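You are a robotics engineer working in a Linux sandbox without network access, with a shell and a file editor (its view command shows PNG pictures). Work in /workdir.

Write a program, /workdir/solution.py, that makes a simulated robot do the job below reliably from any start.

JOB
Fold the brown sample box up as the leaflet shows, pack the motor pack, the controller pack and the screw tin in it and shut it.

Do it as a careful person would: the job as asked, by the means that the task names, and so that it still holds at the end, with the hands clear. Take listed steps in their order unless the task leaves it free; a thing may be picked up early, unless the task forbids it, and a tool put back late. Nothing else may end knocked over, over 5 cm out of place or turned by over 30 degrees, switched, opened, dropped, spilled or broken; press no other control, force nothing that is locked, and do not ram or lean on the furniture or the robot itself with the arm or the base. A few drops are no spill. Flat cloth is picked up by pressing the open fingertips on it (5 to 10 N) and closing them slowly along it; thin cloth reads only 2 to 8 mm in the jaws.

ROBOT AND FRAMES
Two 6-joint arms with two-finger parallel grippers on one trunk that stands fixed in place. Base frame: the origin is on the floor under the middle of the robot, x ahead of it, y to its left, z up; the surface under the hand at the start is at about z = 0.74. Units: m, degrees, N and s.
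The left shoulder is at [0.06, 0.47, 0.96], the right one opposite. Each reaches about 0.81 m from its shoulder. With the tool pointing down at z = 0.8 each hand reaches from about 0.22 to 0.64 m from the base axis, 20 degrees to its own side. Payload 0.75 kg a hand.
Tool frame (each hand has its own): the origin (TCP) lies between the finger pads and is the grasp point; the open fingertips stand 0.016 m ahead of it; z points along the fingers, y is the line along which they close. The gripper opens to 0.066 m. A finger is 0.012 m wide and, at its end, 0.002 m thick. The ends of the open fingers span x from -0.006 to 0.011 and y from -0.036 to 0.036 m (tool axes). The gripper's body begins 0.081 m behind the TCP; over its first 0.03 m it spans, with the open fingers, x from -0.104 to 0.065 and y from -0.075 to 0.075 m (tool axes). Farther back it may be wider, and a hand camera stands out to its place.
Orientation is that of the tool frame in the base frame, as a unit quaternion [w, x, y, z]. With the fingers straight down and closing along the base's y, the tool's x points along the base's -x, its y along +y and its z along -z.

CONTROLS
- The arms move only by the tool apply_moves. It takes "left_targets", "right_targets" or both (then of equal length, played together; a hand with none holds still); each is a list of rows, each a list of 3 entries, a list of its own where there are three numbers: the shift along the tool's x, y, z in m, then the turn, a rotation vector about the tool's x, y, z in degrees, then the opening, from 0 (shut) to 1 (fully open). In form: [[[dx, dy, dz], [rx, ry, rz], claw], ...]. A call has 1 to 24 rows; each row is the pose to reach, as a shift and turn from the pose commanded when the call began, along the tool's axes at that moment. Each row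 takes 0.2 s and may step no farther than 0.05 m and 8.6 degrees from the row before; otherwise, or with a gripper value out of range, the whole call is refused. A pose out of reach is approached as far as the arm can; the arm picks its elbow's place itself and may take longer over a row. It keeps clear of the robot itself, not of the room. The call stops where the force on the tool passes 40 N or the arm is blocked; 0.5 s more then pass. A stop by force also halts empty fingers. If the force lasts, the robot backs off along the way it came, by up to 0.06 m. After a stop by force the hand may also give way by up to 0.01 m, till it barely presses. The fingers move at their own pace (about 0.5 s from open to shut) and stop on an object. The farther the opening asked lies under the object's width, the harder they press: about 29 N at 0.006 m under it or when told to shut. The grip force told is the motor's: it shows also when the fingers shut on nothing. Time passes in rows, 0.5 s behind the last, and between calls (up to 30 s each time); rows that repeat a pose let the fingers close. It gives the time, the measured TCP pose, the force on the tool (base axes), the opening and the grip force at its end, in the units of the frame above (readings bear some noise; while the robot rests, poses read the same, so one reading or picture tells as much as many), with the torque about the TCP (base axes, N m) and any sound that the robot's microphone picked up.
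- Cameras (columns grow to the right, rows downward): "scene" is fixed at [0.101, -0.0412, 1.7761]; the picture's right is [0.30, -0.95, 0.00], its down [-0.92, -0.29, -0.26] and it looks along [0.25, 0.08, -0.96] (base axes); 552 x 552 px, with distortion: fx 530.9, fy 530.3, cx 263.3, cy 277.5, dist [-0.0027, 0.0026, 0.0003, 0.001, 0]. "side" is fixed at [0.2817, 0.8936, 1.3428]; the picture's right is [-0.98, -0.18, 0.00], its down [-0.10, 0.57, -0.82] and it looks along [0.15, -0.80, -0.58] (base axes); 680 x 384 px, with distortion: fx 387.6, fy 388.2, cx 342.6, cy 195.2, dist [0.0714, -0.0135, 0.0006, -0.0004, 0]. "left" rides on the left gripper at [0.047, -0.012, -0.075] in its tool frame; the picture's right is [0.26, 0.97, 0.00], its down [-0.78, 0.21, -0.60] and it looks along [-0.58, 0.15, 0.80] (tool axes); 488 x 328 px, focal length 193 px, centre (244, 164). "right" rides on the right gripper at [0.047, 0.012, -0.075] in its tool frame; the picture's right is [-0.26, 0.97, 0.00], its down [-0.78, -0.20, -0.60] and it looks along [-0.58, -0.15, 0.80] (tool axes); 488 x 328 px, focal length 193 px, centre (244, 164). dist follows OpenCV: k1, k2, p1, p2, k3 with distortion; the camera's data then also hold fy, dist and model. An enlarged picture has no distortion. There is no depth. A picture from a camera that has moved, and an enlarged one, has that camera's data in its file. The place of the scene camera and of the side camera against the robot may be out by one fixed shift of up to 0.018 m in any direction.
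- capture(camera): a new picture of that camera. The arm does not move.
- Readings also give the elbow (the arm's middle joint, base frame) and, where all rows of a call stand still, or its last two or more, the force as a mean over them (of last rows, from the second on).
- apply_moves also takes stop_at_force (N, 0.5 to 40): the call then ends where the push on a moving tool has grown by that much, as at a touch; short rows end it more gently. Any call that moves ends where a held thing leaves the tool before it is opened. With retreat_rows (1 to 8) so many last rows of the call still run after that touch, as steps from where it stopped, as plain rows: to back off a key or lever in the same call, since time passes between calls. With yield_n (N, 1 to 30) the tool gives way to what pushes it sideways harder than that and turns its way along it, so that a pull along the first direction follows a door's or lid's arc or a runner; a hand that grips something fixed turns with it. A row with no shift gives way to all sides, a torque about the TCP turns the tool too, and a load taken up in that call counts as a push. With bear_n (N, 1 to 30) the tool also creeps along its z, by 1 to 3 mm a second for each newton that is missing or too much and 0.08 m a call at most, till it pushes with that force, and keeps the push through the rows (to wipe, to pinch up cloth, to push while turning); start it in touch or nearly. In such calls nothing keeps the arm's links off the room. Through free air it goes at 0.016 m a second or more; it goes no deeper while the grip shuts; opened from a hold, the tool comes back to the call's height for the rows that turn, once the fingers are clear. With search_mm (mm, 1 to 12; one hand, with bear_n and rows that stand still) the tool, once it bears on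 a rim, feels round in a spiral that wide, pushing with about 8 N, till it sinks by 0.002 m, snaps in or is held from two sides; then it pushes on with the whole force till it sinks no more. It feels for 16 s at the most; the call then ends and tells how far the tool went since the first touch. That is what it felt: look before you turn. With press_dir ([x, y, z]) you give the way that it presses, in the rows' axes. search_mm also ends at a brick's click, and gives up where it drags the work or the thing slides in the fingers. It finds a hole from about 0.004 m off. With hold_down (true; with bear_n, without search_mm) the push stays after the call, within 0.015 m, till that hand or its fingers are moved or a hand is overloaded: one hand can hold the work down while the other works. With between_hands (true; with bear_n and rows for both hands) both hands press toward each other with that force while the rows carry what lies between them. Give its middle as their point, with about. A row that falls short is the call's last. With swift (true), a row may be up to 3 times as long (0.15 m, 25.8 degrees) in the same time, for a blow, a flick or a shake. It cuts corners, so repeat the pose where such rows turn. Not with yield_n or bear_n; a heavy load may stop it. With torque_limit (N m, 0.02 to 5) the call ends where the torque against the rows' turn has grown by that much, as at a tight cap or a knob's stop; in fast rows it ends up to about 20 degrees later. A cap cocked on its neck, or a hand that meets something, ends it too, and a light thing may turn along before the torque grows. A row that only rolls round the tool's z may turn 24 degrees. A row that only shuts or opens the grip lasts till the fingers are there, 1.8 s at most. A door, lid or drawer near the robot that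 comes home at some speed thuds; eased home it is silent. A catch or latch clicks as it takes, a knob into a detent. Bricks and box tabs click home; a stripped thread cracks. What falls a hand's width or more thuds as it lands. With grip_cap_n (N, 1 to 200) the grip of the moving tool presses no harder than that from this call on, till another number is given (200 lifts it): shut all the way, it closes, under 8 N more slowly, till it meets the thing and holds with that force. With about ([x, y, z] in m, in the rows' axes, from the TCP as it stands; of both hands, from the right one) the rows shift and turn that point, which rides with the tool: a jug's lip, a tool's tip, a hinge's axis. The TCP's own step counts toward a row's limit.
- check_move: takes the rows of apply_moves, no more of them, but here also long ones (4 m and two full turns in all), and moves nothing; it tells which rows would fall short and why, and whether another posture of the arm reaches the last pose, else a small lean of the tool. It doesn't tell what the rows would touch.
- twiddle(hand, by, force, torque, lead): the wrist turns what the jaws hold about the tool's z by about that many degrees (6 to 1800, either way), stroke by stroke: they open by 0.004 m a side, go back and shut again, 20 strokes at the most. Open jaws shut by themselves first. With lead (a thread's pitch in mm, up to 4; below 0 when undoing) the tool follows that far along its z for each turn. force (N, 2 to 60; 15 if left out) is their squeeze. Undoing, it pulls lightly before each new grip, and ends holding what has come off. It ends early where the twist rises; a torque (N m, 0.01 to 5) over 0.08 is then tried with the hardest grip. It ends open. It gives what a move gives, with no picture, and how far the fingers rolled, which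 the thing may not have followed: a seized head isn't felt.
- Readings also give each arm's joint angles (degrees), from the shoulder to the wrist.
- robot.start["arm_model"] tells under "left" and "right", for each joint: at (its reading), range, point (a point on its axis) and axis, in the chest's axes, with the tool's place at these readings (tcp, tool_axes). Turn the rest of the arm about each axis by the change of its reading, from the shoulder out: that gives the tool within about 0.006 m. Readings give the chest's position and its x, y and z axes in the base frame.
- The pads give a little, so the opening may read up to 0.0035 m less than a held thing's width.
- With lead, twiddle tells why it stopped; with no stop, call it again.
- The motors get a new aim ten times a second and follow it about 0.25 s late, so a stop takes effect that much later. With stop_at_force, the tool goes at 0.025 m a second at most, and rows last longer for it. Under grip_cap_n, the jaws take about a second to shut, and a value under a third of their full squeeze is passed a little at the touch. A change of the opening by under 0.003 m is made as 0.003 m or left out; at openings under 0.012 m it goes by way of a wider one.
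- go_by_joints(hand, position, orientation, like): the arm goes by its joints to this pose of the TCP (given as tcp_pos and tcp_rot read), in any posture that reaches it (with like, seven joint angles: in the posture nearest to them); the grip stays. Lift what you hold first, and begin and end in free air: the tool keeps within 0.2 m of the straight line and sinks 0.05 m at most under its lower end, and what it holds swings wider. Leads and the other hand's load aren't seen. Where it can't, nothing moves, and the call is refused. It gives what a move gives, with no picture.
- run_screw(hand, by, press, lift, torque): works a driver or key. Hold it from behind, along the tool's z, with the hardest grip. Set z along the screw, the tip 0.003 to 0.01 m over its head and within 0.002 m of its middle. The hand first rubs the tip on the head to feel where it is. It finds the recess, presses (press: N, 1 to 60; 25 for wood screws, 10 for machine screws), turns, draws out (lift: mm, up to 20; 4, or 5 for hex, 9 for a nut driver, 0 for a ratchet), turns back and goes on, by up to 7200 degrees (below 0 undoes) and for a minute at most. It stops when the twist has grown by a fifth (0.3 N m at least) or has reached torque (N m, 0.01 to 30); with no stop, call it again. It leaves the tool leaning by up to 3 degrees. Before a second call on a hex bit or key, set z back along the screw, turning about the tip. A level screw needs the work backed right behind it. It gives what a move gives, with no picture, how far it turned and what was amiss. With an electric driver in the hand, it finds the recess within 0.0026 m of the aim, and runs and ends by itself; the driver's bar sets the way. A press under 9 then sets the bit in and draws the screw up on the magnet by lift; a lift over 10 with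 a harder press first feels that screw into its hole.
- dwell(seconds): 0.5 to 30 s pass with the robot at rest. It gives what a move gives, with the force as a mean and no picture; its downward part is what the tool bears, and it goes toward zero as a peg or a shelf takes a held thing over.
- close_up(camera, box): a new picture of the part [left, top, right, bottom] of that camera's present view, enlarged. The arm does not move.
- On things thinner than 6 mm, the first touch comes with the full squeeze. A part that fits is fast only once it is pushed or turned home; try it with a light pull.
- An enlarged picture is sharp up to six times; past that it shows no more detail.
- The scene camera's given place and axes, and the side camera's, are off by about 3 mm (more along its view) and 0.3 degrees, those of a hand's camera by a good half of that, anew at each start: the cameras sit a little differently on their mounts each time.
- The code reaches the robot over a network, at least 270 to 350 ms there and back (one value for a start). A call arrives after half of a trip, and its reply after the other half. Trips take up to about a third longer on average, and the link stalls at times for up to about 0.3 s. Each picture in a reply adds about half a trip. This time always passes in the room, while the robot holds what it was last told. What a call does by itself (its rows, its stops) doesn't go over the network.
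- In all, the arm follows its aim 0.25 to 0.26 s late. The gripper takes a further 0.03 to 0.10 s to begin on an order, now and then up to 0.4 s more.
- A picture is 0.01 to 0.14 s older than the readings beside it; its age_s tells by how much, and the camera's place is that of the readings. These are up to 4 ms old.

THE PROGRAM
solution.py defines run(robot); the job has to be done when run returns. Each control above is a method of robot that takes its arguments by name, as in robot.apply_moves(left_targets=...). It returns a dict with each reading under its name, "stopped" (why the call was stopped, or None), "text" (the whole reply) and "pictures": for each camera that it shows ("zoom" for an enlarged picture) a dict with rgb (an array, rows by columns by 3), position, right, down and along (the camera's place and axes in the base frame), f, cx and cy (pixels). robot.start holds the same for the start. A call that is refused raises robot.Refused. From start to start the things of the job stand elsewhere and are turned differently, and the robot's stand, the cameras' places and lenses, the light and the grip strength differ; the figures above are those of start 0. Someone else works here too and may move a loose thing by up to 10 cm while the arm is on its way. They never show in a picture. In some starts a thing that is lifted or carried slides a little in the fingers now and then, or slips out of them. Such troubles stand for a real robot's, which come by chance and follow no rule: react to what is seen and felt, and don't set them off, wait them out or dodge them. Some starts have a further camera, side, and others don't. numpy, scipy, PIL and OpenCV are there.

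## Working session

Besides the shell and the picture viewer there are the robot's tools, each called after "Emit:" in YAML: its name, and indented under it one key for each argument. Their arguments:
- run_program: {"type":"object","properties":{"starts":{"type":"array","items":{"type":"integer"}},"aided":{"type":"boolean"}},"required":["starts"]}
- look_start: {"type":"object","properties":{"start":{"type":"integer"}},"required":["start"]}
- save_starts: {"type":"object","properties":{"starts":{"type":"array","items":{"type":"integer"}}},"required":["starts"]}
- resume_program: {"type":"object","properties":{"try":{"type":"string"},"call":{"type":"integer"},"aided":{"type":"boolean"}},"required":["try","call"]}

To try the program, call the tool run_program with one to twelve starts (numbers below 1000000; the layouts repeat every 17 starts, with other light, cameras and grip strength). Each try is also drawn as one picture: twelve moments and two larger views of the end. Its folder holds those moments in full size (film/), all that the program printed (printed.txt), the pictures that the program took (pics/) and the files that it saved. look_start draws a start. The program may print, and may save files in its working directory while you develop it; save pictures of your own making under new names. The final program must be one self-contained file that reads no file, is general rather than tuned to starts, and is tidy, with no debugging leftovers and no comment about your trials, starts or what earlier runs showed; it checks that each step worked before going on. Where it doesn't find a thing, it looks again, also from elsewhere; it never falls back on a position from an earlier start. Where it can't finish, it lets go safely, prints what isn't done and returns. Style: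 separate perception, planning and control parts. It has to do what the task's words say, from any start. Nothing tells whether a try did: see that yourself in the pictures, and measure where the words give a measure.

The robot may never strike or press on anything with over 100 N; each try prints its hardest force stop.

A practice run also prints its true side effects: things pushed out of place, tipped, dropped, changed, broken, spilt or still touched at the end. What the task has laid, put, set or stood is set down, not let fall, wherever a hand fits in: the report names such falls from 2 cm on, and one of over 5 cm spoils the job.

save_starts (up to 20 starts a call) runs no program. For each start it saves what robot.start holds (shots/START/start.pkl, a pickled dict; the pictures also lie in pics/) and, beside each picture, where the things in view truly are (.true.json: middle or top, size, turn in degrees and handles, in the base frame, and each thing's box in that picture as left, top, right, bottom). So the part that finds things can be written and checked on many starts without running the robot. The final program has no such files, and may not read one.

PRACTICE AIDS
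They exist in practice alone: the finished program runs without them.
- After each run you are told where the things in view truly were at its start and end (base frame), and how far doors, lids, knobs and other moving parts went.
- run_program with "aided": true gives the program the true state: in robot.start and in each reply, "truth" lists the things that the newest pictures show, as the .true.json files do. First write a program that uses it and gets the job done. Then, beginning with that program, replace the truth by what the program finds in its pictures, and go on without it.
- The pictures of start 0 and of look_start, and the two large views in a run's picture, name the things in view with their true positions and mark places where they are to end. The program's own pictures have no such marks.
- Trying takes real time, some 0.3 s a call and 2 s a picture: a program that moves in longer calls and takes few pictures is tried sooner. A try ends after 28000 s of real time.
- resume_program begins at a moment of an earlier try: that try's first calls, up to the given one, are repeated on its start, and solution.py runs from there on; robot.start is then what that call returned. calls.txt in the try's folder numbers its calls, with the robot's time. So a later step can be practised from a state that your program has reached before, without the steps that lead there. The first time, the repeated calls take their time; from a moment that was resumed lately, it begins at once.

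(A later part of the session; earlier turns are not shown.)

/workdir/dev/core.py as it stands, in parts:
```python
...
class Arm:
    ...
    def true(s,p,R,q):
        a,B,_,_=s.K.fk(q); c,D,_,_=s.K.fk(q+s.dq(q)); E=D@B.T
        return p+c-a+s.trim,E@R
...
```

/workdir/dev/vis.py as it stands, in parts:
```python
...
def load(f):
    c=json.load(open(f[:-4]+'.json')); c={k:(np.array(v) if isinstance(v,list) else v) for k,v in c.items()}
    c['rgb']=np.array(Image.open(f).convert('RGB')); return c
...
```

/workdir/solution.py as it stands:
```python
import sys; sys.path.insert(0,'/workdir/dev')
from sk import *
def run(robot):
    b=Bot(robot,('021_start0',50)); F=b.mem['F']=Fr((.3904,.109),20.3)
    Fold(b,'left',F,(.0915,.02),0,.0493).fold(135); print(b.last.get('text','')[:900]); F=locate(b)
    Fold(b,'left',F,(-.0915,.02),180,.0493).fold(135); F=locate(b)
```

```bash
cd /workdir; cat dev/lib.py dev/core.py
```

```text
import numpy as np, pickle, os, json
from scipy.spatial.transform import Rotation as Rot, Slerp
def qR(q): return Rot.from_quat([q[1],q[2],q[3],q[0]]).as_matrix()
def rv(v): return Rot.from_rotvec(np.radians(v)).as_matrix()
def vr(R): return np.degrees(Rot.from_matrix(R).as_rotvec())
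def Rz(a): return rv([0,0,a])
def Ry(a): return rv([0,a,0])
def Rx(a): return rv([a,0,0])
DOWN=np.diag([-1.,1.,-1.])
def A(*a): return np.array(a,float)
np.set_printoptions(precision=4,suppress=True,linewidth=200)
class Bot:
    def __init__(s,robot,resume=None):
        s.r=robot; s.last=robot.start; s.n=0; s.mem={}; s.log=[]
        s.truth={}
        if resume:
            st=pickle.load(open(f'/workdir/runs/{resume[0]}/state.pkl','rb'))
            s.hist={k:v for k,v in st.items() if k<=resume[1]}
            d=pickle.loads(st[resume[1]]); s.cmd=d['cmd']; s.grip=d['grip']; s.mem=d['mem']; s.truth=d['truth']; s.n=resume[1]
        else:
            s.hist={}
            s.cmd={h:s.meas(h) for h in('left','right')}
            s.grip={'left':1.,'right':1.}
        s.take(robot.start)
    def take(s,r):
        for t in r.get('truth') or []:
            t=dict(t); t['n']=s.n; s.truth[t['name'].replace('brown sample box','').strip() or 'box']=t
    def call(s,name,**k):
        r=getattr(s.r,name)(**k); s.n+=1
        if 'left_tcp_pos' in r: s.last=r
        s.take(r); return r
    def save(s):
        s.hist[s.n]=pickle.dumps(dict(cmd=s.cmd,grip=s.grip,mem=s.mem,truth=s.truth))
        pickle.dump(s.hist,open('state.pkl','wb'))
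    def meas(s,h): return np.array(s.last[h+'_tcp_pos'],float),qR(s.last[h+'_tcp_rot'])
    def force(s,h): return np.array(s.last[h+'_wrist_force'],float)
    def rows(s,h,wps,step,ang):
        p,R=s.cmd[h]; g=s.grip[h]; out=[]
        for w in wps:
            q=np.array(w[0],float) if w[0] is not None else p; S=w[1] if w[1] is not None else R
            g2=w[2] if len(w)>2 and w[2] is not None else g
            d=vr(R.T@S)
            n=max(1,int(np.ceil(max(np.linalg.norm(q-p)/step,np.linalg.norm(d)/ang)-1e-9)))
            for i in range(1,n+1): out.append((p+(q-p)*i/n,R@rv(d*i/n),g+(g2-g)*i/n))
            p,R,g=q,S,g2
        return out
    def move(s,step=0.03,ang=7,hold=0,**kw):
        P={h:s.rows(h,kw.pop(h),step,ang) for h in('left','right') if h in kw}
        N=max(len(v) for v in P.values())+hold
        for h in P: P[h]+=[P[h][-1]]*(N-len(P[h]))
        for i in range(0,N,24):
            a={}
            for h in P:
                p0,R0=s.cmd[h]
                a[h+'_targets']=[[list(map(float,R0.T@(p-p0))),list(map(float,vr(R0.T@R))),float(np.clip(g,0,1))] for p,R,g in P[h][i:i+24]]
            pre={h:(s.cmd[h][0]-s.meas(h)[0]) for h in P}
            r=s.call('apply_moves',**a,**kw)
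            for h in P:
                p,R,g=P[h][i:i+24][-1]; s.cmd[h]=(p,R); s.grip[h]=g
            if r['stopped']:
                print('STOP',s.n,r['stopped'])
                for h in P: s.cmd[h]=(s.meas(h)[0]+pre[h],s.meas(h)[1])
                s.save(); return r
            s.save()
        return r
    def settle(s,h,p,R=None,it=2,tol=0.001):
        for _ in range(it):
            m,M=s.meas(h); e=p-m
            dR=np.eye(3) if R is None else R@M.T
            if np.linalg.norm(e)<tol and np.linalg.norm(vr(dR))<0.7: break
            s.move(**{h:[(s.cmd[h][0]+e,dR@s.cmd[h][1])]})
    def cap(s,cam):
        r=s.call('capture',camera=cam); s.save(); return r['pictures'][cam]
    def zoom(s,cam,box):
        r=s.call('close_up',camera=cam,box=[float(b) for b in box]); s.save(); return r['pictures']['zoom']
    def zoom_at(s,cam,p,half):
        c=s.mem.setdefault('cam_'+cam,None) or {k:v for k,v in s.r.start['pictures'][cam].items()}
        s.mem['cam_'+cam]=c
        d=np.array(p)-c['position']; z=d@c['along']; u=c['cx']+c['f']*(d@c['right'])/z; v=c['cy']+c['f']*(d@c['down'])/z
        H,W=c['rgb'].shape[:2]; w=c['f']*half/z*(W/H)**.5; hh=w*H/W
        u=np.clip(u,w,W-w); v=np.clip(v,hh,H-hh)
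        return s.zoom(cam,[u-w,v-hh,u+w,v+hh])
    def show(s,h,tag=''):
        p,R=s.meas(h); c,C=s.cmd[h]
        print(f'[{s.n}] {tag} {h} meas',p,'err mm',np.round((p-c)*1000,1),'deg',np.round(vr(R@C.T),1),'F',s.force(h),'op',s.last[h+'_opening'],s.last[h+'_grasp_force'])
    def angles(s,tag=''):
        b=s.truth['box']
        print(f'[{s.n}] {tag}',b['centre'],b['yaw'],b['tilt'],{''.join(w[0] for w in k.split()).upper() if k!='lid' else 'lid':t['now'] for k,t in s.truth.items() if 'now' in t and t['n']>=s.n-1 and abs(t['now'])>0.5})
def unit(v): v=np.array(v,float); return v/np.linalg.norm(v)
def toolR(z,x=None,y=None):
    z=unit(z)
    if x is not None: x=unit(np.array(x)-z*np.dot(x,z)); y=np.cross(z,x)
    else: y=unit(np.array(y)-z*np.dot(y,z)); x=np.cross(y,z)
    return np.stack([x,y,z],1)
def sd(a): return np.sin(np.radians(a))
def cd(a): return np.cos(np.radians(a))
TIP=A(0.002,0,0.016)
class Fr:
    def __init__(s,c,yaw): s.o=A(c[0],c[1],0.74); s.R=Rz(yaw)
    def w(s,p,R,g=None,off=TIP):
        R=s.R@R; return (s.o+s.R@np.array(p,float)-R@off,R,g)
    def tip(s,b,h,off=TIP):
        p,R=b.meas(h); return s.R.T@(p+R@off-s.o)
    def P(s,p): return s.o+s.R@np.array(p,float)
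import numpy as np, pickle
from scipy.spatial.transform import Rotation as Rot
from lib import qR,rv,vr,Rx,Ry,Rz,DOWN,A,unit,toolR,sd,cd
from kin import Kin,IDX
import outline as ol
TIP=A(0.002,0,0.016)
HANDS=('left','right')
def grav(K,q):
    p,R,P,X=K.fk(q); ms=[(1.2,(P[1]+P[2])/2,1),(1.0,(P[2]+P[4])/2,2),(.4,P[4],3),(.9,p-.12*R[:,2],5)]
    return np.array([sum(np.cross(c-P[i],[0,0,-9.8*m])@X[i] for m,c,j in ms if j>=i) for i in range(6)])
GS=np.array([0,.002,.002,.006,.006,0])
KP=np.array([120,220,140,80,80,20.])
class Arm:
    def __init__(s,h,model):
        s.h=h; s.K=Kin(model); s.par=np.zeros(18); s.q=s.K.q0.copy(); s.cmd=None; s.grip=1.; s.trim=np.zeros(3); s.s=np.zeros(6); s.lag=np.zeros(6); s.F=np.zeros(3); s.off=TIP
    def lead(s,q,side,F,comp=1.):
        g=grav(s.K,q); p,R,P,X=s.K.fk(q)
        fr=np.radians([.25,.15+.055*abs(g[1]),.4,.1,.14,.3]); bias=np.radians(-.115)*g*[0,1,1,0,0,0]
        return q+bias+fr*side*comp+s.lag+np.cross(X,p+R@s.off-P)@F/KP
    def dq(s,q): return s.par[:6]*np.radians(2)+s.par[6:12]*GS*grav(s.K,q)
    def true(s,p,R,q):
        a,B,_,_=s.K.fk(q); c,D,_,_=s.K.fk(q+s.dq(q)); E=D@B.T
        return p+c-a+s.trim,E@R
    def motor(s,p,R,q):
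        qt,e=s.K.ik(p-s.trim,R,q+s.dq(q)); qm=qt-s.dq(q); qm=qt-s.dq(qm); a,B,_,_=s.K.fk(qm)
        marg=np.degrees(np.minimum(qm-s.K.lim[:,0],s.K.lim[:,1]-qm)).min()
        return a,B,qm,e,marg
class Plan(Exception): pass
class Bot:
    def __init__(s,robot,resume=None):
        s.r=robot; s.last=robot.start; s.n=0; s.hist={}
        if resume:
            st=pickle.load(open(f'/workdir/runs/{resume[0]}/state.pkl','rb'))
            s.hist={k:v for k,v in st.items() if k<=resume[1]}
            s.arm,s.mem,s.truth=pickle.loads(st[resume[1]]); s.n=resume[1]
            s.cams=pickle.load(open(f'/workdir/runs/{resume[0]}/cams.pkl','rb'))
            if 'left_tcp_pos' not in s.last: s.last=s.mem['last']
        else:
            s.arm={h:Arm(h,robot.start['arm_model'][h]) for h in HANDS}; s.mem={}; s.truth={}
            for h in HANDS: s.arm[h].cmd=s.read(h)
            s.cams={k:{a:(b if a!='rgb' else b.shape) for a,b in v.items()} for k,v in robot.start['pictures'].items()}
        pickle.dump(s.cams,open('cams.pkl','wb'))
        s.take(robot.start)
    def take(s,r):
        for t in r.get('truth') or []:
            t=dict(t); t['n']=s.n; s.truth[t['name'].replace('brown sample box','').strip() or 'box']=t
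    def call(s,name,**k):
        r=getattr(s.r,name)(**k); s.n+=1
        if 'left_tcp_pos' in r: s.last=r; s.mem['last']={k:v for k,v in r.items() if k not in('pictures','truth','text')}
        s.take(r); s.save(); return r
    def save(s):
        s.hist[s.n]=pickle.dumps((s.arm,s.mem,s.truth)); pickle.dump(s.hist,open('state.pkl','wb'))
    def read(s,h): return np.array(s.last[h+'_tcp_pos'],float),qR(s.last[h+'_tcp_rot'])
    def joints(s,h): return np.radians(np.array(s.last[h+'_joint angles'])[IDX])
    def pose(s,h): return s.arm[h].true(*s.read(h),s.joints(h))
    def aim(s,h): a=s.arm[h]; return a.true(*a.K.fk(a.q)[:2],a.q)
    def force(s,h): return np.array(s.last.get(h+'_mean force',s.last[h+'_wrist_force']),float)
    def rows(s,h,wps,step,ang,comp=1.):
        a=s.arm[h]; p,R=s.aim(h); g=a.grip; out=[]; q=a.q; side=a.s; F=a.F
        for w in wps:
            t=np.array(w[0],float) if w[0] is not None else p; S=w[1] if w[1] is not None else R
            g2=w[2] if len(w)>2 and w[2] is not None else g
            F2=np.array(w[3],float) if len(w)>3 and w[3] is not None else F
            d=vr(R.T@S)
            n=max(1,int(np.ceil(max(np.linalg.norm(t-p)/step,np.linalg.norm(d)/ang,np.linalg.norm(F2-F)/4)-1e-9)))
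            for i in range(1,n+1):
                m,M,q2,e,marg=a.motor(p+(t-p)*i/n,R@rv(d*i/n),q)
                if e>5e-4 or marg<1 or np.abs(q2-q).max()>.7: raise Plan(f'{h} cannot reach {p+(t-p)*i/n} e={e:.4f} q={np.degrees(q2).round()} from {np.degrees(q).round()}')
                side=np.clip(side+(q2-q)/np.radians(.08),-1,1); q=q2; Fi=F+(F2-F)*i/n
                m,M=a.K.fk(a.lead(q,side,Fi,comp))[:2]
                out.append((m,M,g+(g2-g)*i/n,q,side,Fi))
            p,R,g,F=t,S,g2,F2
        return out
    def move(s,step=0.025,ang=6,hold=0,comp=1.,**kw):
        P={h:s.rows(h,kw.pop(h),min(step,.033),min(ang,6.5),comp) for h in HANDS if h in kw}
        N=max(len(v) for v in P.values())+hold
        for h in P: P[h]+=[P[h][-1]]*(N-len(P[h]))
        for i in range(0,N,24):
            a={}
            for h in P:
                p0,R0=s.arm[h].cmd
                a[h+'_targets']=[[list(map(float,R0.T@(p-p0))),list(map(float,vr(R0.T@R))),float(np.clip(g,0,1))] for p,R,g,*_ in P[h][i:i+24]]
            r=s.call('apply_moves',**a,**kw)
            for h in P:
                a=s.arm[h]; p,R,a.grip,a.q,a.s,a.F=P[h][i:i+24][-1]; a.cmd=(p,R)
            if r['stopped']:
                print('STOP',s.n,r['stopped'])
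                for h in P: a=s.arm[h]; a.cmd=s.read(h); a.q=s.mq(h); a.F=np.zeros(3); a.s=np.zeros(6); a.dirty=1
                s.save(); return r
            s.save()
        return r
    def mq(s,h): return s.arm[h].K.ik(*s.read(h),s.joints(h))[0]
    def learn(s,h,gain=.8):
        a=s.arm[h]; a.lag=a.lag+gain*(a.q-s.mq(h))*[1,1,1,0,0,0]
    def err(s,h,off=TIP):
        p,R=s.pose(h); c,C=s.aim(h); return np.round((p+R@off-c-C@off)*1000,1)
    def best_q(s,h,p,R):
        a=s.arm[h]; best=None
        for j4 in(0,60,-60):
          for j6 in(-120,0,120):
            m,M,q,e,marg=a.motor(p,R,np.radians([40,20,90,j4,60,j6])); m,M,q,e,marg=a.motor(p,R,q)
            if e<5e-4 and marg>2 and abs(q[0])<2.2:
                c=abs(q[3])+(q[4]<0)*1+.2*abs(q[5])
                if best is None or c<best[0]: best=(c,m,M,q)
        if best is None: raise Plan(f'{h} no posture for {p} {R}')
        return best[1:]
    def jump(s,h,w):
        m,M,q=s.best_q(h,w[0],w[1]); x=Rot.from_matrix(M).as_quat(); d=np.degrees(q)
        r=s.call('go_by_joints',hand=h,position=list(map(float,m)),orientation=[float(x[i]) for i in(3,0,1,2)],like=[float(v) for v in(d[0],d[1],0,d[2],d[3],d[4],d[5])])
        if r['stopped']: print('JUMP',r['stopped'])
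        s.arm[h].cmd=(m,M); s.arm[h].q=q; s.arm[h].s=np.zeros(6); s.save()
        if len(w)>2 and w[2] is not None and abs(w[2]-s.arm[h].grip)>.01: s.move(**{h:[(None,None,w[2])]})
    def go(s,h,w,**k):
        try:
            q=s.rows(h,[w],.03,7)[-1][3]
            if np.abs(q-s.best_q(h,w[0],w[1])[2]).max()>.3: raise Plan
            s.move(**{h:[w]},**k)
        except Plan: s.jump(h,w)
    def settle(s,h,w,it=3,tol=0.0008,mask=(1,1,1)):
        for _ in range(it):
            m,M=s.pose(h); e=(w[0]+w[1]@TIP-m-M@TIP)*mask
            if np.linalg.norm(e)<tol: break
            p,R=s.aim(h); s.move(**{h:[(p+e*.9,R)]})
    def cap(s,cam):
        r=s.call('capture',camera=cam); s.save(); return r['pictures'][cam]
    def zoom(s,cam,box):
        r=s.call('close_up',camera=cam,box=[float(b) for b in box]); s.save(); return r['pictures']['zoom']
    def zoom_at(s,cam,p,half):
        c=s.cams[cam]
        d=np.array(p)-c['position']; z=d@c['along']; u=c['cx']+c['f']*(d@c['right'])/z; v=c['cy']+c['f']*(d@c['down'])/z
        H,W=c['rgb'][:2]; w=min(c['f']*half/z*(W/H)**.5,W/2); hh=w*H/W
        u=np.clip(u,w,W-w); v=np.clip(v,hh,H-hh)
        return s.zoom(cam,[u-w,v-hh,u+w,v+hh])
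    def ang(s):
        b=s.truth['box']
        nm=lambda k:{'lid':'lid','lid flap':'flap','left lid wing':'Lw','right lid wing':'Rw'}.get(k) or ''.join(w[0] for w in k.split()).upper()
        return f"box {b['centre']} {b['yaw']} t{b['tilt']} "+' '.join(f"{nm(k)}={t['now']:.0f}"+('' if t['n']==s.n else '?') for k,t in sorted(s.truth.items()) if 'now' in t and abs(t['now'])>0.5)
class Fr:
    def __init__(s,c,yaw): s.o=A(c[0],c[1],0.74); s.R=Rz(yaw); s.yaw=yaw
    def w(s,p,R,g=None,off=TIP,F=None):
        R=s.R@R; return (s.o+s.R@np.array(p,float)-R@off,R,g,None if F is None else s.R@np.array(F,float))
    def tip(s,b,h,off=TIP):
        p,R=b.pose(h); return np.round(s.R.T@(p+R@off-s.o)*1000,1)
    def P(s,p): return s.o+s.R@np.array(p,float)
def fin(sign,g=1.): return A(.002,sign*.033*g,.016)
def calibrate(b,F,views):
    obs=[]
    for h in HANDS:
        a=b.arm[h]
        for w in views[h]:
            try: b.go(h,w,step=.045,ang=8.3)
            except Plan as e: print(e); continue
            c=b.cap(h); r=ol.fit_cam(c,F.o,F.R)
            if r is None or r[2]<40 or r[3]>.3: print('bad view',h,r and r[2:4]); continue
            q=b.joints(h); p,R,P,X=a.K.fk(q); J=np.vstack([np.cross(X,c['position']-P).T,X.T])
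            M=np.zeros((6,39)); k=18*HANDS.index(h)
            M[:,k:k+18]=np.hstack([J*np.radians(2),J*grav(a.K,q)*GS,np.block([[R*.0015,np.zeros((3,3))],[np.zeros((3,3)),R*np.radians(.2)]])])
            M[0,36]=M[1,37]=-.0005; M[:3,38]=-np.cross([0,0,1],c['position']-F.o)*.006; M[5,38]=-.006
            W=np.linalg.inv(np.linalg.cholesky(r[1]+np.diag([.0004]*3+[.0015]*3)**2)); obs.append((W@M,W@r[0]))
        b.go(h,PARK[h],step=.045,ang=8.3)
    M=np.vstack([o[0] for o in obs]); y=np.concatenate([o[1] for o in obs]); x=np.linalg.solve(M.T@M+np.eye(39),M.T@y)
    print('calib chi',np.mean((y-M@x)**2),len(obs),x.round(1))
    b.arm['left'].par=x[:18]; b.arm['right'].par=x[18:36]
    return Fr(F.o[:2]+x[36:38]*.0005,F.yaw+np.degrees(x[38]*.006))
PARK={'left':(A(.3,.47,1.02),DOWN,1),'right':(A(.32,-.3,1.0),DOWN,1)}
def views(F):
    def v(p,ty,tx,roll): return (A(F.o[0]+p[0],F.o[1]+p[1],.74+p[2]),Rx(ty)@Ry(tx)@DOWN@Rz(roll),1)
    return {'left':[v((-.02,.15,.14),0,0,-70),v((-.03,.1,.1),-15,15,0),v((0,.08,.12),-10,0,90),v((0,.0,.1),-40,10,70),v((-.02,-.05,.1),-45,20,0),v((0,-.06,.13),-30,0,-80),v((.03,.1,.13),-25,-10,-100)],
            'right':[v((-.02,-.17,.14),10,0,70),v((-.03,-.1,.12),30,15,0),v((0,-.1,.12),25,0,-60),v((0,-.03,.1),45,10,-80),v((-.02,.02,.1),50,20,0),v((0,0,.13),40,0,80),v((.02,-.1,.13),30,-10,100)]}
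```

```bash
cd /workdir; cat dev/sk.py dev/kin.py dev/dry.py
```

```text
from core import *
from scipy.optimize import least_squares
PIV={'box':(0,0),'left side':(-.0915,0),'right side':(.0915,0),'front wall':(0,-.0765),'back wall':(0,.0765)}
def tframe(b):
    P=[];Q=[]
    for k,v in PIV.items():
        t=b.truth.get(k)
        if t and t['n']==b.n: P.append(v); Q.append((t['centre'] if k=='box' else t['pivot'])[:2])
    P=np.array(P);Q=np.array(Q); y0=b.truth['box']['yaw']
    f=lambda x:np.r_[(P@Rz(x[2])[:2,:2].T+x[:2]-Q).ravel()/.0003,(x[2]-y0)/.3]
    x=least_squares(f,[*Q[0],y0]).x; return Fr(x[:2],x[2])
def locate(b):
    b.cap('scene'); F=b.mem['F']=tframe(b); b.save(); print(b.n,'frame',F.o[:2].round(4),round(F.yaw,1),b.ang()); return F
def feasible(b,h,wps):
    a=b.arm[h]; keep=a.q
    try:
        a.q=b.best_q(h,wps[0][0],wps[0][1])[2]; r=b.rows(h,wps,.02,6); q=np.array([x[3] for x in r])
        return np.degrees(np.minimum(q-a.K.lim[:,0],a.K.lim[:,1]-q)).min(),np.degrees(np.abs(np.diff(q,axis=0)).sum())
    except Plan as e: return -1,0
    finally: a.q=keep
def up(w,dz,g=None): return (w[0]+[0,0,dz],w[1],w[2] if g is None else g,np.zeros(3))
def travel(b,h,w,clear=.09):
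    p,R=b.aim(h); z=.74+clear+.016
    if p[2]<z-.002: b.move(**{h:[(A(p[0],p[1],z),R,None,np.zeros(3))]})
    w=up(w,max(0,z-w[0][2]))
    if getattr(b.arm[h],'dirty',0): b.arm[h].dirty=0; b.jump(h,w)
    else: b.go(h,w,step=.033)
def park(b,h): travel(b,h,PARK[h])
# ---------------------------------------------------------------- items
def grasp_R(az,tilt):
    """closing axis horizontal, hand camera toward azimuth az+180, fingers leaning toward az"""
    return Rz(az)@Ry(-tilt)@DOWN
def pick(b,h,c,az,tilt,width):
    R=grasp_R(az,tilt); z=.005+.007*abs(sd(tilt)); back=A(cd(az),sd(az),0)*np.tan(np.radians(tilt))*(.011-z)
    w=(A(c[0],c[1],.74+z)+back-R@TIP,R,1.,np.zeros(3)); b.arm[h].off=TIP
    travel(b,h,w); b.move(**{h:[up(w,.035)]}); b.learn(h); b.move(**{h:[w]},step=.01)
    b.move(**{h:[(None,None,0.)]},hold=6,grip_cap_n=14); print(b.n,'pick',b.last[h+'_opening'],b.last[h+'_grasp_force'],b.err(h))
    return w[0]-A(c[0],c[1],.74),R
def place(b,h,held,c,turn,floor=0.,lift=.03,opening=1.):
    d,R=held; w=(A(c[0],c[1],.74+floor)+Rz(turn)@d,Rz(turn)@R,None,np.zeros(3))
    p,R0=b.aim(h); b.move(**{h:[(p+[0,0,lift],R0)]},step=.015); b.move(**{h:[up(w,p[2]+lift-w[0][2])]}); print(b.n,'carry',b.last[h+'_opening'],b.force(h),b.err(h))
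    b.move(**{h:[up(w,.01),(w[0],w[1],None,A(0,0,-3))]},step=.008,hold=1); print(b.n,'set',b.force(h),b.err(h))
    b.move(**{h:[(None,None,opening)]},hold=3); b.move(**{h:[up(w,.07)]},step=.015)
# ---------------------------------------------------------------- blank
def drag(b,F,G,at=(0,.03),h='left',f=6):
    best=None
    for roll in(0,90,-90,180):
        path=[Fr(F.o[:2]+(G.o[:2]-F.o[:2])*t,F.yaw+(G.yaw-F.yaw)*t).w([*at,.003],DOWN@Rz(roll),1.,F=[0,0,-f]) for t in np.linspace(0,1,5)]
        if feasible(b,h,path)[0]>3: best=path; break
    b.arm[h].off=TIP; w=best[0]
    travel(b,h,w); b.move(**{h:[up(w,.012)]}); b.learn(h); b.move(**{h:[up(w,0),w]},step=.004,hold=1)
    b.move(**{h:best[1:]},step=.01,ang=2.5,hold=1); print(b.n,'dragged',b.force(h),b.err(h),b.ang())
    b.move(**{h:[up(best[-1],0),up(best[-1],.008)]},step=.002); b.move(**{h:[up(best[-1],.06)]})
def gap(a,th,phi,L):
    A_=A(-a,.0015+.002*sd(phi)); y=A(cd(phi),sd(phi)); z=A(sd(phi),-cd(phi)); n=A(sd(th),-cd(th)); C=L*A(cd(th),sd(th))+.0015*n
    if th-phi<90 and (C-A_)@z<0: return (C-A_)@y
    return (.0015-n@A_)/(n@y)
def rest(th): return max(0,.66*(th-14))
class Fold:
    def __init__(s,b,h,F,hinge,az,L,flip=None,roll=44):
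        s.b,s.h,s.F,s.H,s.az,s.L,s.roll=b,h,F,A(*hinge,0),az,L,roll; s.a=.015; s.phi=0
        opts=[]
        for s.sg in((1,-1) if flip is None else (flip,)):
            opts.append((feasible(b,h,[up(s.w(-3,.066),.09),s.w(-3,.066),s.w(roll,.05),s.w(roll,.01)]),s.sg))
        s.sg=max(opts,key=lambda o:min(o[0][0],15)-o[0][1]*.01)[1]; print('fold flip',s.sg,[round(o[0][0]) for o in opts])
    def w(s,phi,op,claw=None,f=0):
        R=Rz(s.az)@Ry(-phi)@DOWN@Rz(90*s.sg)
        return s.F.w(s.H+Rz(s.az)@A(-s.a,0,.003+.002*max(0,sd(phi))),R,(op if claw is None else claw)/.066,A(.002,-s.sg*op/2,.016),F=[0,0,-f])
    def mv(s,wp,**k): return s.b.move(**{s.h:wp},**k)
    def op(s): return s.b.last[s.h+'_opening']
    def st(s,*t):
        b=s.b; op=s.op(); loc=lambda o:(Rz(-s.az)@(s.F.tip(b,s.h,o)-s.H*1000)).round(1)
        print(b.n,*[round(x,4) if isinstance(x,float) else x for x in t],'A',loc(A(.002,-s.sg*op/2,.016)),'Bz',loc(A(.002,s.sg*op/2,.016))[2],'op',op,b.last[s.h+'_grasp_force'],b.force(s.h).round(),b.ang())
    def hover(s,phi):
        b=s.b; b.arm[s.h].off=fin(-s.sg); w=s.w(phi,.066)
        travel(b,s.h,w); s.mv([up(w,.008)],step=.02); b.learn(s.h)
    def press(s,phi,f):
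        w=s.w(phi,.066); s.mv([up(w,.005),w,s.w(phi,.066,f=f)],step=.004); s.phi=phi
    def release(s,f=8):
        op=s.op(); n=max(1,int((.066-op)/.008))
        wp=[s.w(s.phi*(1-max(0,(i/n-.4)/.6)*.6 if op<.03 else 1),op+(.066-op)*i/n,f=f) for i in range(1,n+1)]
        s.mv(wp+[s.w(0,.066,f=f),s.w(0,.066),up(s.w(0,.066),.005)],ang=6.5,step=.004); s.phi=0; s.st('released')
    def angle(s):
        th=np.arange(s.phi+1,170,.5); return th[np.argmin([abs(gap(s.a,t,s.phi,s.L)-s.op()-.0008) for t in th])]
    def shift(s,a):
        """the anchor truly stands a from the hinge: move the hinge estimate, not the hand"""
        s.H=s.H+Rz(s.az)@A(a-s.a,0,0); s.a=a
    def lift(s,f=20):
        L=s.L; s.a=.066-L-.0055; s.hover(-1.7); s.press(-1.7,f); claw=s.a+L-.015
        s.mv([s.w(-1.7,s.a+L-.001,claw,f)],hold=5,grip_cap_n=6); s.st('pinch')
        s.shift(s.op()+.0008-L); a=s.a; wp=[s.w(-2.5,s.op(),claw,f),s.w(-3.2,s.op(),claw,f),s.w(-3.2,s.op(),claw,f)]
        for th in np.r_[np.arange(.3,4,.7),np.arange(4.5,10,1.4),np.arange(11,90,2.8)]:
            x,z=a+L*cd(th),L*sd(th)-.003; phi=np.degrees(np.arctan2(z,x))
            if phi>s.roll or th-phi>24: break
            d=np.hypot(x,z)-.001; wp.append(s.w(phi,d,claw,f)); s.phi,top=phi,th
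        s.mv(wp,ang=3.2); ok=s.op()>d-.004; s.st('lift',top,d,a,ok); s.release()
        return rest(top) if ok else 0
    def turn(s,th0,goal,f=18):
        L=s.L; s.a=min(.028,.066-L*cd(th0)-.0075); a=s.a; s.press(0,f)
        hh=L*sd(th0)-.003; path=[]
        for th in np.arange(th0,130,4.):
            x,z=a+L*cd(th),L*sd(th)-.003
            if x*x+z*z<hh*hh+1e-4: break
            op=np.sqrt(x*x+z*z-hh*hh); phi=np.degrees(np.arctan2(z,x)-np.arctan2(hh,op))
            if phi>s.roll or th-phi>58: break
            path.append((phi,op,th))
        path=path or [(0,gap(a,th0,0,L),th0)]; claw=path[-1][1]-.003
        s.mv([s.w(0,path[0][1],claw,f)]*4+[s.w(p,o,claw,f) for p,o,t in path],ang=4,grip_cap_n=5); s.phi=path[-1][0]; s.st('turn',a,path[-1][2],s.angle())
        op=s.op(); roll=min(s.roll+3,max(s.phi,goal-100)); end=gap(a,goal,roll,L); wp=[]; p0=s.phi
        for th in np.arange(s.angle(),goal+.1,.5):
            phi=np.clip(th-65,p0,roll); d=gap(a,th,phi,L)
            if op-d>=.0031 and d-end>.002 or th>goal-.4: op=d; wp+=[s.w(phi,op,f=f)]; s.phi=phi
            elif phi-s.phi>4: wp+=[s.w(phi,op,f=f)]; s.phi=phi
        s.mv(wp,ang=5,hold=2,grip_cap_n=8); th=s.angle(); s.st('over',end,th); s.release()
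        return th
    def fold(s,goal):
        th=s.lift()
        if th:
            for _ in range(3):
                top=s.turn(th,goal); th=max(th,rest(top))
                if top>goal-6: break
        s.mv([up(s.w(0,.066),.075)])
import numpy as np
from scipy.spatial.transform import Rotation as Rot
IDX=[0,1,3,4,5,6]
def rot(ax,a):
    K=np.array([[0,-ax[2],ax[1]],[ax[2],0,-ax[0]],[-ax[1],ax[0],0]]); return np.eye(3)+np.sin(a)*K+(1-np.cos(a))*K@K
class Kin:
    def __init__(s,m,chest=(0,0,.96)):
        s.q0=np.radians(np.array(m['at'])[IDX]); s.pt=np.array(m['point'])[IDX]+chest; s.ax=np.array(m['axis'])[IDX]; s.ax/=np.linalg.norm(s.ax,axis=1)[:,None]
        s.lim=np.radians(np.array(m['range'])[IDX]); s.p0=np.array(m['tcp'])+chest
        s.R0=Rot.from_matrix(np.array(m['tool_axes']).T).as_matrix()
    def fk(s,q):
        R=np.eye(3); t=np.zeros(3); P=[];X=[]
        for i in range(6):
            P.append(R@s.pt[i]+t); X.append(R@s.ax[i])
            r=rot(s.ax[i],q[i]-s.q0[i]); t=t+R@(s.pt[i]-r@s.pt[i]); R=R@r
        return R@s.p0+t,R@s.R0,np.array(P),np.array(X)
    def jac(s,q):
        p,R,P,X=s.fk(q); return p,R,np.vstack([np.cross(X,p-P).T,X.T])
    def ik(s,p,R,q,it=20):
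        q=q.copy()
        for _ in range(it):
            a,B,J=s.jac(q); e=np.r_[p-a,Rot.from_matrix(R@B.T).as_rotvec()*.2]; J[3:]*=.2
            if np.abs(e).max()<2e-5: break
            q=np.clip(q+np.clip(np.linalg.solve(J.T@J+1e-5*np.eye(6),J.T@e),-.3,.3),s.lim[:,0],s.lim[:,1])
        return q,np.linalg.norm(e)
# dry run: checks reach of a scripted experiment without the simulator
import sys,os,pickle,runpy,io,contextlib; sys.path.insert(0,'/workdir/dev')
import core; from core import *
class Fake:
    def __init__(s,i): 
        s.start=pickle.load(open(f'/workdir/shots/{i}/start.pkl','rb'))
        import json; s.start['truth']=json.load(open(f'/workdir/shots/{i}/pics/000_scene.true.json'))['things']
def call(s,name,**k):
    s.n+=1
    for t in s.truth.values(): t['n']=s.n
    return {'stopped':None,'text':'','pictures':{c:None for c in('left','right','scene','side','zoom')}}
Bot.call=call; Bot.save=lambda s:None
Bot.read=lambda s,h:s.arm[h].K.fk(s.arm[h].q)[:2]; Bot.joints=lambda s,h:s.arm[h].q
core.calibrate=lambda b,F,v:F
import sk
_d=sk.drag
def drag(b,F,G,**k):
    _d(b,F,G,**k); b.mem['F']=G
sk.drag=drag; sk.locate=lambda b:b.mem['F']
_m=Bot.move
def move(s,**k):
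    r=_m(s,**k)
    for h in HANDS: s.last[h+'_opening']=s.arm[h].grip*.066+(.013 if k.get('grip_cap_n')==6 or k.get('ang')==3.2 else 0)
    return r
Bot.move=move
os.makedirs('/tmp/dry',exist_ok=True); os.chdir('/tmp/dry')
out=io.StringIO()
try:
    with contextlib.redirect_stdout(sys.stdout if '-v' in sys.argv else out): runpy.run_path('/workdir/solution.py')['run'](Fake(int(sys.argv[1]) if len(sys.argv)>1 else 0))
    print('dry ok')
except Exception as e:
    import traceback; tb=traceback.extract_tb(e.__traceback__); print([(t.filename.split('/')[-1],t.lineno) for t in tb[3:]],repr(e)); print(out.getvalue()[-300:])
```

View /workdir/start0/pics/000_scene.png

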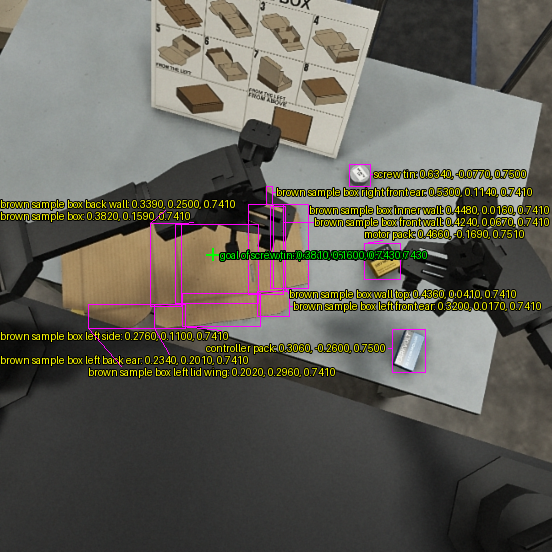

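```bash
cd /workdir; cat dev/outline.py dev/vis.py dev/mont.py; ls v pics; python3 -c "
import json
for t in json.load(open('shots/0/pics/000_scene.true.json'))['things']: print({k:v for k,v in t.items() if k!='box'})
"
```

```text
import numpy as np, cv2
from scipy.spatial.transform import Rotation as Rot
from scipy.optimize import least_squares
from vis import proj
H=[(0,-.179),(.033,-.179),(.035,-.1823),(.066,-.1823),(.068,-.179),(.0863,-.179),(.089,-.1263),(.093,-.1263),(.0943,-.1263),(.0943,-.133),(.129,-.133),(.139,-.1132),(.139,-.0735),(.1408,-.0735),(.1408,.0735),(.139,.0735),(.139,.1095),(.129,.129),(.0945,.129),(.0945,.133),(.103,.139),(.111,.148),(.120,.161),(.128,.1765),(.128,.246),(.0875,.262),(.0875,.2684),(.082,.2684),(.071,.309),(0,.309)]
OUT=np.array(H[1:-1]+[(-x,y) for x,y in H[-2:0:-1]])
def samples(poly,step=.004,minlen=.009):
    P=[];N=[]
    for a,b in zip(poly,np.roll(poly,-1,0)):
        L=np.linalg.norm(b-a)
        if L<minlen: continue
        n=max(1,int((L-.004)/step)); t=(b-a)/L
        for s in np.linspace(.003,L-.003,n): P.append(a+t*s); N.append((t[1],-t[0]))
    return np.array(P),np.array(N)
SP,SN=samples(OUT)
def card(rgb):
    f=cv2.GaussianBlur(rgb.astype(np.float32),(0,0),.7); s=f.sum(2)+20
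    return (f[...,0]-f[...,2])/s, s/3
def moved(c,x):
    d=dict(c); R=Rot.from_rotvec(x[3:]).as_matrix()
    d['position']=c['position']+x[:3]
    for k in('right','down','along'): d[k]=R@c[k]
    return d
def samp(im,uv): 
    uv=(uv-.5).astype(np.float32); return cv2.remap(im,uv[...,0],uv[...,1],cv2.INTER_LINEAR,borderValue=0)
def edges(c,P,N,reach,K,V):
    ok=((P-c['position'])@c['along'])>.04
    uv=proj(c,P); T=np.cross(N,[0,0,1]); t=proj(c,P+T*.001)-uv; t/=np.linalg.norm(t,axis=1)[:,None]
    n=np.stack([-t[:,1],t[:,0]],1); n*=np.sign(((proj(c,P+N*.001)-uv)*n).sum(1))[:,None]
    h,w=K.shape; ok&=(uv[:,0]>4)&(uv[:,0]<w-4)&(uv[:,1]>4)&(uv[:,1]<h-4)
    s=np.arange(-reach-3,reach+3.01,.5); G=uv[:,None]+s[None,:,None]*n[:,None]
    k=samp(K,G); v=samp(V,G)
    d=k[:,:-4]-k[:,4:]; d=d[:,4:-4]; s=s[6:-6]
    vv=np.minimum(v[:,:-12],v[:,12:]); d=np.where((vv>55)&(k[:,:-12]>.09)&(k[:,12:]<.09),d,0)
    i=np.clip(d.argmax(1),1,d.shape[1]-2); r=np.arange(len(i)); a,b,e=d[r,i-1],d[r,i],d[r,i+1]
    off=s[i]+.5*np.clip(.5*(a-e)/np.minimum(a-2*b+e,-1e-6),-1,1)
    ok&=b>.04
    return ok,uv+n*off[:,None],n
def fit_cam(c,o,Rb):
    K,V=card(c['rgb']); x=np.zeros(6)
    N=np.c_[SN,np.zeros(len(SN))]@Rb.T; P=o+np.c_[SP,np.zeros(len(SP))]@Rb.T
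    P[:,2]=np.where(((c['position']-P)*N).sum(1)>0,.7405,.743)
    for reach in(22,14,8,4,3,2):
        ok,m,n=edges(moved(c,x),P,N,reach,K,V)
        if ok.sum()<12: return None
        f=lambda x:np.r_[((proj(moved(c,x),P[ok])-m[ok])*n[ok]).sum(1),x[:3]/.02*reach/4,x[3:]/.1*reach/4]
        r=least_squares(f,x,loss='cauchy',f_scale=reach/5,x_scale=[.01]*3+[.05]*3); x=r.x
    res=r.fun[:-6]; C=np.linalg.inv(r.jac.T@r.jac)*.3**2
    return x,C,ok.sum(),np.median(np.abs(res)),P,m[ok],(P[ok],m[ok],n[ok])
import numpy as np, cv2, json
from PIL import Image
def load(f):
    c=json.load(open(f[:-4]+'.json')); c={k:(np.array(v) if isinstance(v,list) else v) for k,v in c.items()}
    c['rgb']=np.array(Image.open(f).convert('RGB')); return c
def proj(c,P):
    d=np.asarray(P,float)-c['position']; z=d@c['along']; x=(d@c['right'])/z; y=(d@c['down'])/z
    if 'dist' in c:
        k1,k2,p1,p2,k3=c['dist']; r=x*x+y*y; g=1+r*(k1+r*(k2+r*k3))
        x,y=x*g+2*p1*x*y+p2*(r+2*x*x),y*g+p1*(r+2*y*y)+2*p2*x*y
    return np.stack([c['cx']+c['f']*x,c['cy']+c.get('fy',c['f'])*y],-1)
def rect(c,o,ex,ey,xr,yr,res):
    xs=np.arange(xr[0],xr[1],res); ys=np.arange(yr[1],yr[0],-res)
    P=o+xs[None,:,None]*ex+ys[:,None,None]*ey
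    uv=proj(c,P).astype(np.float32)-0.5
    return cv2.remap(c['rgb'],uv[...,0],uv[...,1],cv2.INTER_CUBIC)
import sys,glob
from PIL import Image, ImageDraw
def mont(fs,out,cols=4,w=480):
    ims=[Image.open(f).convert('RGB') for f in fs]
    ims=[im.resize((w,int(im.height*w/im.width)),Image.LANCZOS) for im in ims]
    rows=[ims[i:i+cols] for i in range(0,len(ims),cols)]
    H=sum(max(i.height for i in r) for r in rows)
    W=Image.new('RGB',(w*min(cols,len(ims)),H)); y=0;k=0
    for r in rows:
        for j,im in enumerate(r):
            W.paste(im,(j*w,y)); ImageDraw.Draw(W).text((j*w+3,y+3),fs[k].split('/')[-1][:-4],fill=(255,0,0)); k+=1
        y+=max(i.height for i in r)
    W.save(out)
if __name__=='__main__':
    run=sys.argv[1]
    d=sorted(glob.glob('/workdir/runs/*'))[-1] if run=='-' else glob.glob(f'/workdir/runs/{run}*')[0]
    sel=sys.argv[2] if len(sys.argv)>2 else ':'
    fs=[f for f in sorted(glob.glob(d+'/pics/*.png')) if not f.split('/')[-1].startswith('000')]
    if ':' in sel: fs=eval('fs[%s]'%sel)
    else: fs=[fs[int(i)] for i in sel.split(',')]
    print(d,len(fs))
    mont(fs,'/workdir/v/m.png',int(sys.argv[3]) if len(sys.argv)>3 else 4,int(sys.argv[4]) if len(sys.argv)>4 else 400)
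pics:

v:
leaf.png
m.png
scenes0.png
scenes12.png
scenes6.png
{'name': 'brown sample box', 'centre': [0.382, 0.159, 0.741], 'size': [0.183, 0.153, 0.003], 'yaw': 25.0, 'tilt': 0, 'foot_top_z': [0.74, 0.743]}
{'name': 'motor pack', 'centre': [0.466, -0.169, 0.751], 'size': [0.052, 0.052, 0.022], 'yaw': -46.0, 'tilt': 0, 'foot_top_z': [0.74, 0.762]}
{'name': 'brown sample box inside', 'top': [0.381, 0.16, 0.743], 'size': [0.156, 0.116], 'yaw': 25.0}
{'name': 'controller pack', 'centre': [0.306, -0.26, 0.75], 'size': [0.072, 0.038, 0.02], 'yaw': -6.0, 'tilt': 0, 'foot_top_z': [0.74, 0.76]}
{'name': 'screw tin', 'centre': [0.634, -0.077, 0.75], 'size': [0.042, 0.042, 0.02], 'yaw': 50.0, 'tilt': 0, 'foot_top_z': [0.74, 0.76]}
{'name': 'brown sample box left front ear', 'centre': [0.32, 0.017, 0.741], 'handles': [[0.338, 0.0, 0.741]], 'moves': 'turns', 'axis': [-0.91, -0.42, 0.0], 'pivot': [0.307, 0.043, 0.741], 'now': -0.0, 'shut_open': [90.0, 0.0]}
{'name': 'brown sample box left side', 'centre': [0.276, 0.11, 0.741], 'moves': 'turns', 'axis': [-0.42, 0.91, 0.0], 'pivot': [0.299, 0.12, 0.741], 'now': 0.0, 'shut_open': [90.0, 0.0]}
{'name': 'brown sample box front wall', 'centre': [0.424, 0.067, 0.741], 'moves': 'turns', 'axis': [-0.91, -0.42, 0.0], 'pivot': [0.414, 0.089, 0.741], 'now': -0.0, 'shut_open': [90.0, 0.0]}
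{'name': 'brown sample box wall top', 'centre': [0.436, 0.041, 0.741], 'moves': 'turns', 'axis': [-0.91, -0.42, 0.0], 'pivot': [0.435, 0.045, 0.741], 'now': -0.0, 'shut_open': [90.0, 0.0]}
{'name': 'brown sample box inner wall', 'centre': [0.448, 0.016, 0.741], 'handles': [[0.454, 0.002, 0.741]], 'moves': 'turns', 'axis': [-0.91, -0.42, 0.0], 'pivot': [0.437, 0.038, 0.741], 'now': -0.0, 'shut_open': [90.0, 0.0]}
{'name': 'brown sample box left back ear', 'centre': [0.234, 0.201, 0.741], 'handles': [[0.234, 0.224, 0.741]], 'moves': 'turns', 'axis': [0.91, 0.42, 0.0], 'pivot': [0.245, 0.176, 0.741], 'now': 0.0, 'shut_open': [90.0, 0.0]}
{'name': 'brown sample box back wall', 'centre': [0.339, 0.25, 0.741], 'moves': 'turns', 'axis': [0.91, 0.42, 0.0], 'pivot': [0.35, 0.228, 0.741], 'now': -0.0, 'shut_open': [90.0, 0.0]}
{'name': 'brown sample box right front ear', 'centre': [0.53, 0.114, 0.741], 'handles': [[0.536, 0.092, 0.741]], 'moves': 'turns', 'axis': [-0.91, -0.42, 0.0], 'pivot': [0.518, 0.141, 0.741], 'now': -0.0, 'shut_open': [90.0, 0.0]}
{'name': 'brown sample box right side', 'centre': [0.487, 0.207, 0.741], 'moves': 'turns', 'axis': [0.42, -0.91, 0.0], 'pivot': [0.465, 0.197, 0.741], 'now': 0.0, 'shut_open': [90.0, 0.0]}
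{'name': 'brown sample box right back ear', 'centre': [0.445, 0.299, 0.741], 'handles': [[0.432, 0.316, 0.741]], 'moves': 'turns', 'axis': [0.91, 0.42, 0.0], 'pivot': [0.457, 0.274, 0.741], 'now': 0.0, 'shut_open': [90.0, 0.0]}
{'name': 'brown sample box left lid wing', 'centre': [0.202, 0.296, 0.741], 'handles': [[0.184, 0.3, 0.741]], 'moves': 'turns', 'axis': [-0.42, 0.91, 0.0], 'pivot': [0.22, 0.301, 0.741], 'now': 0.0, 'shut_open': [90.0, 0.0]}
```

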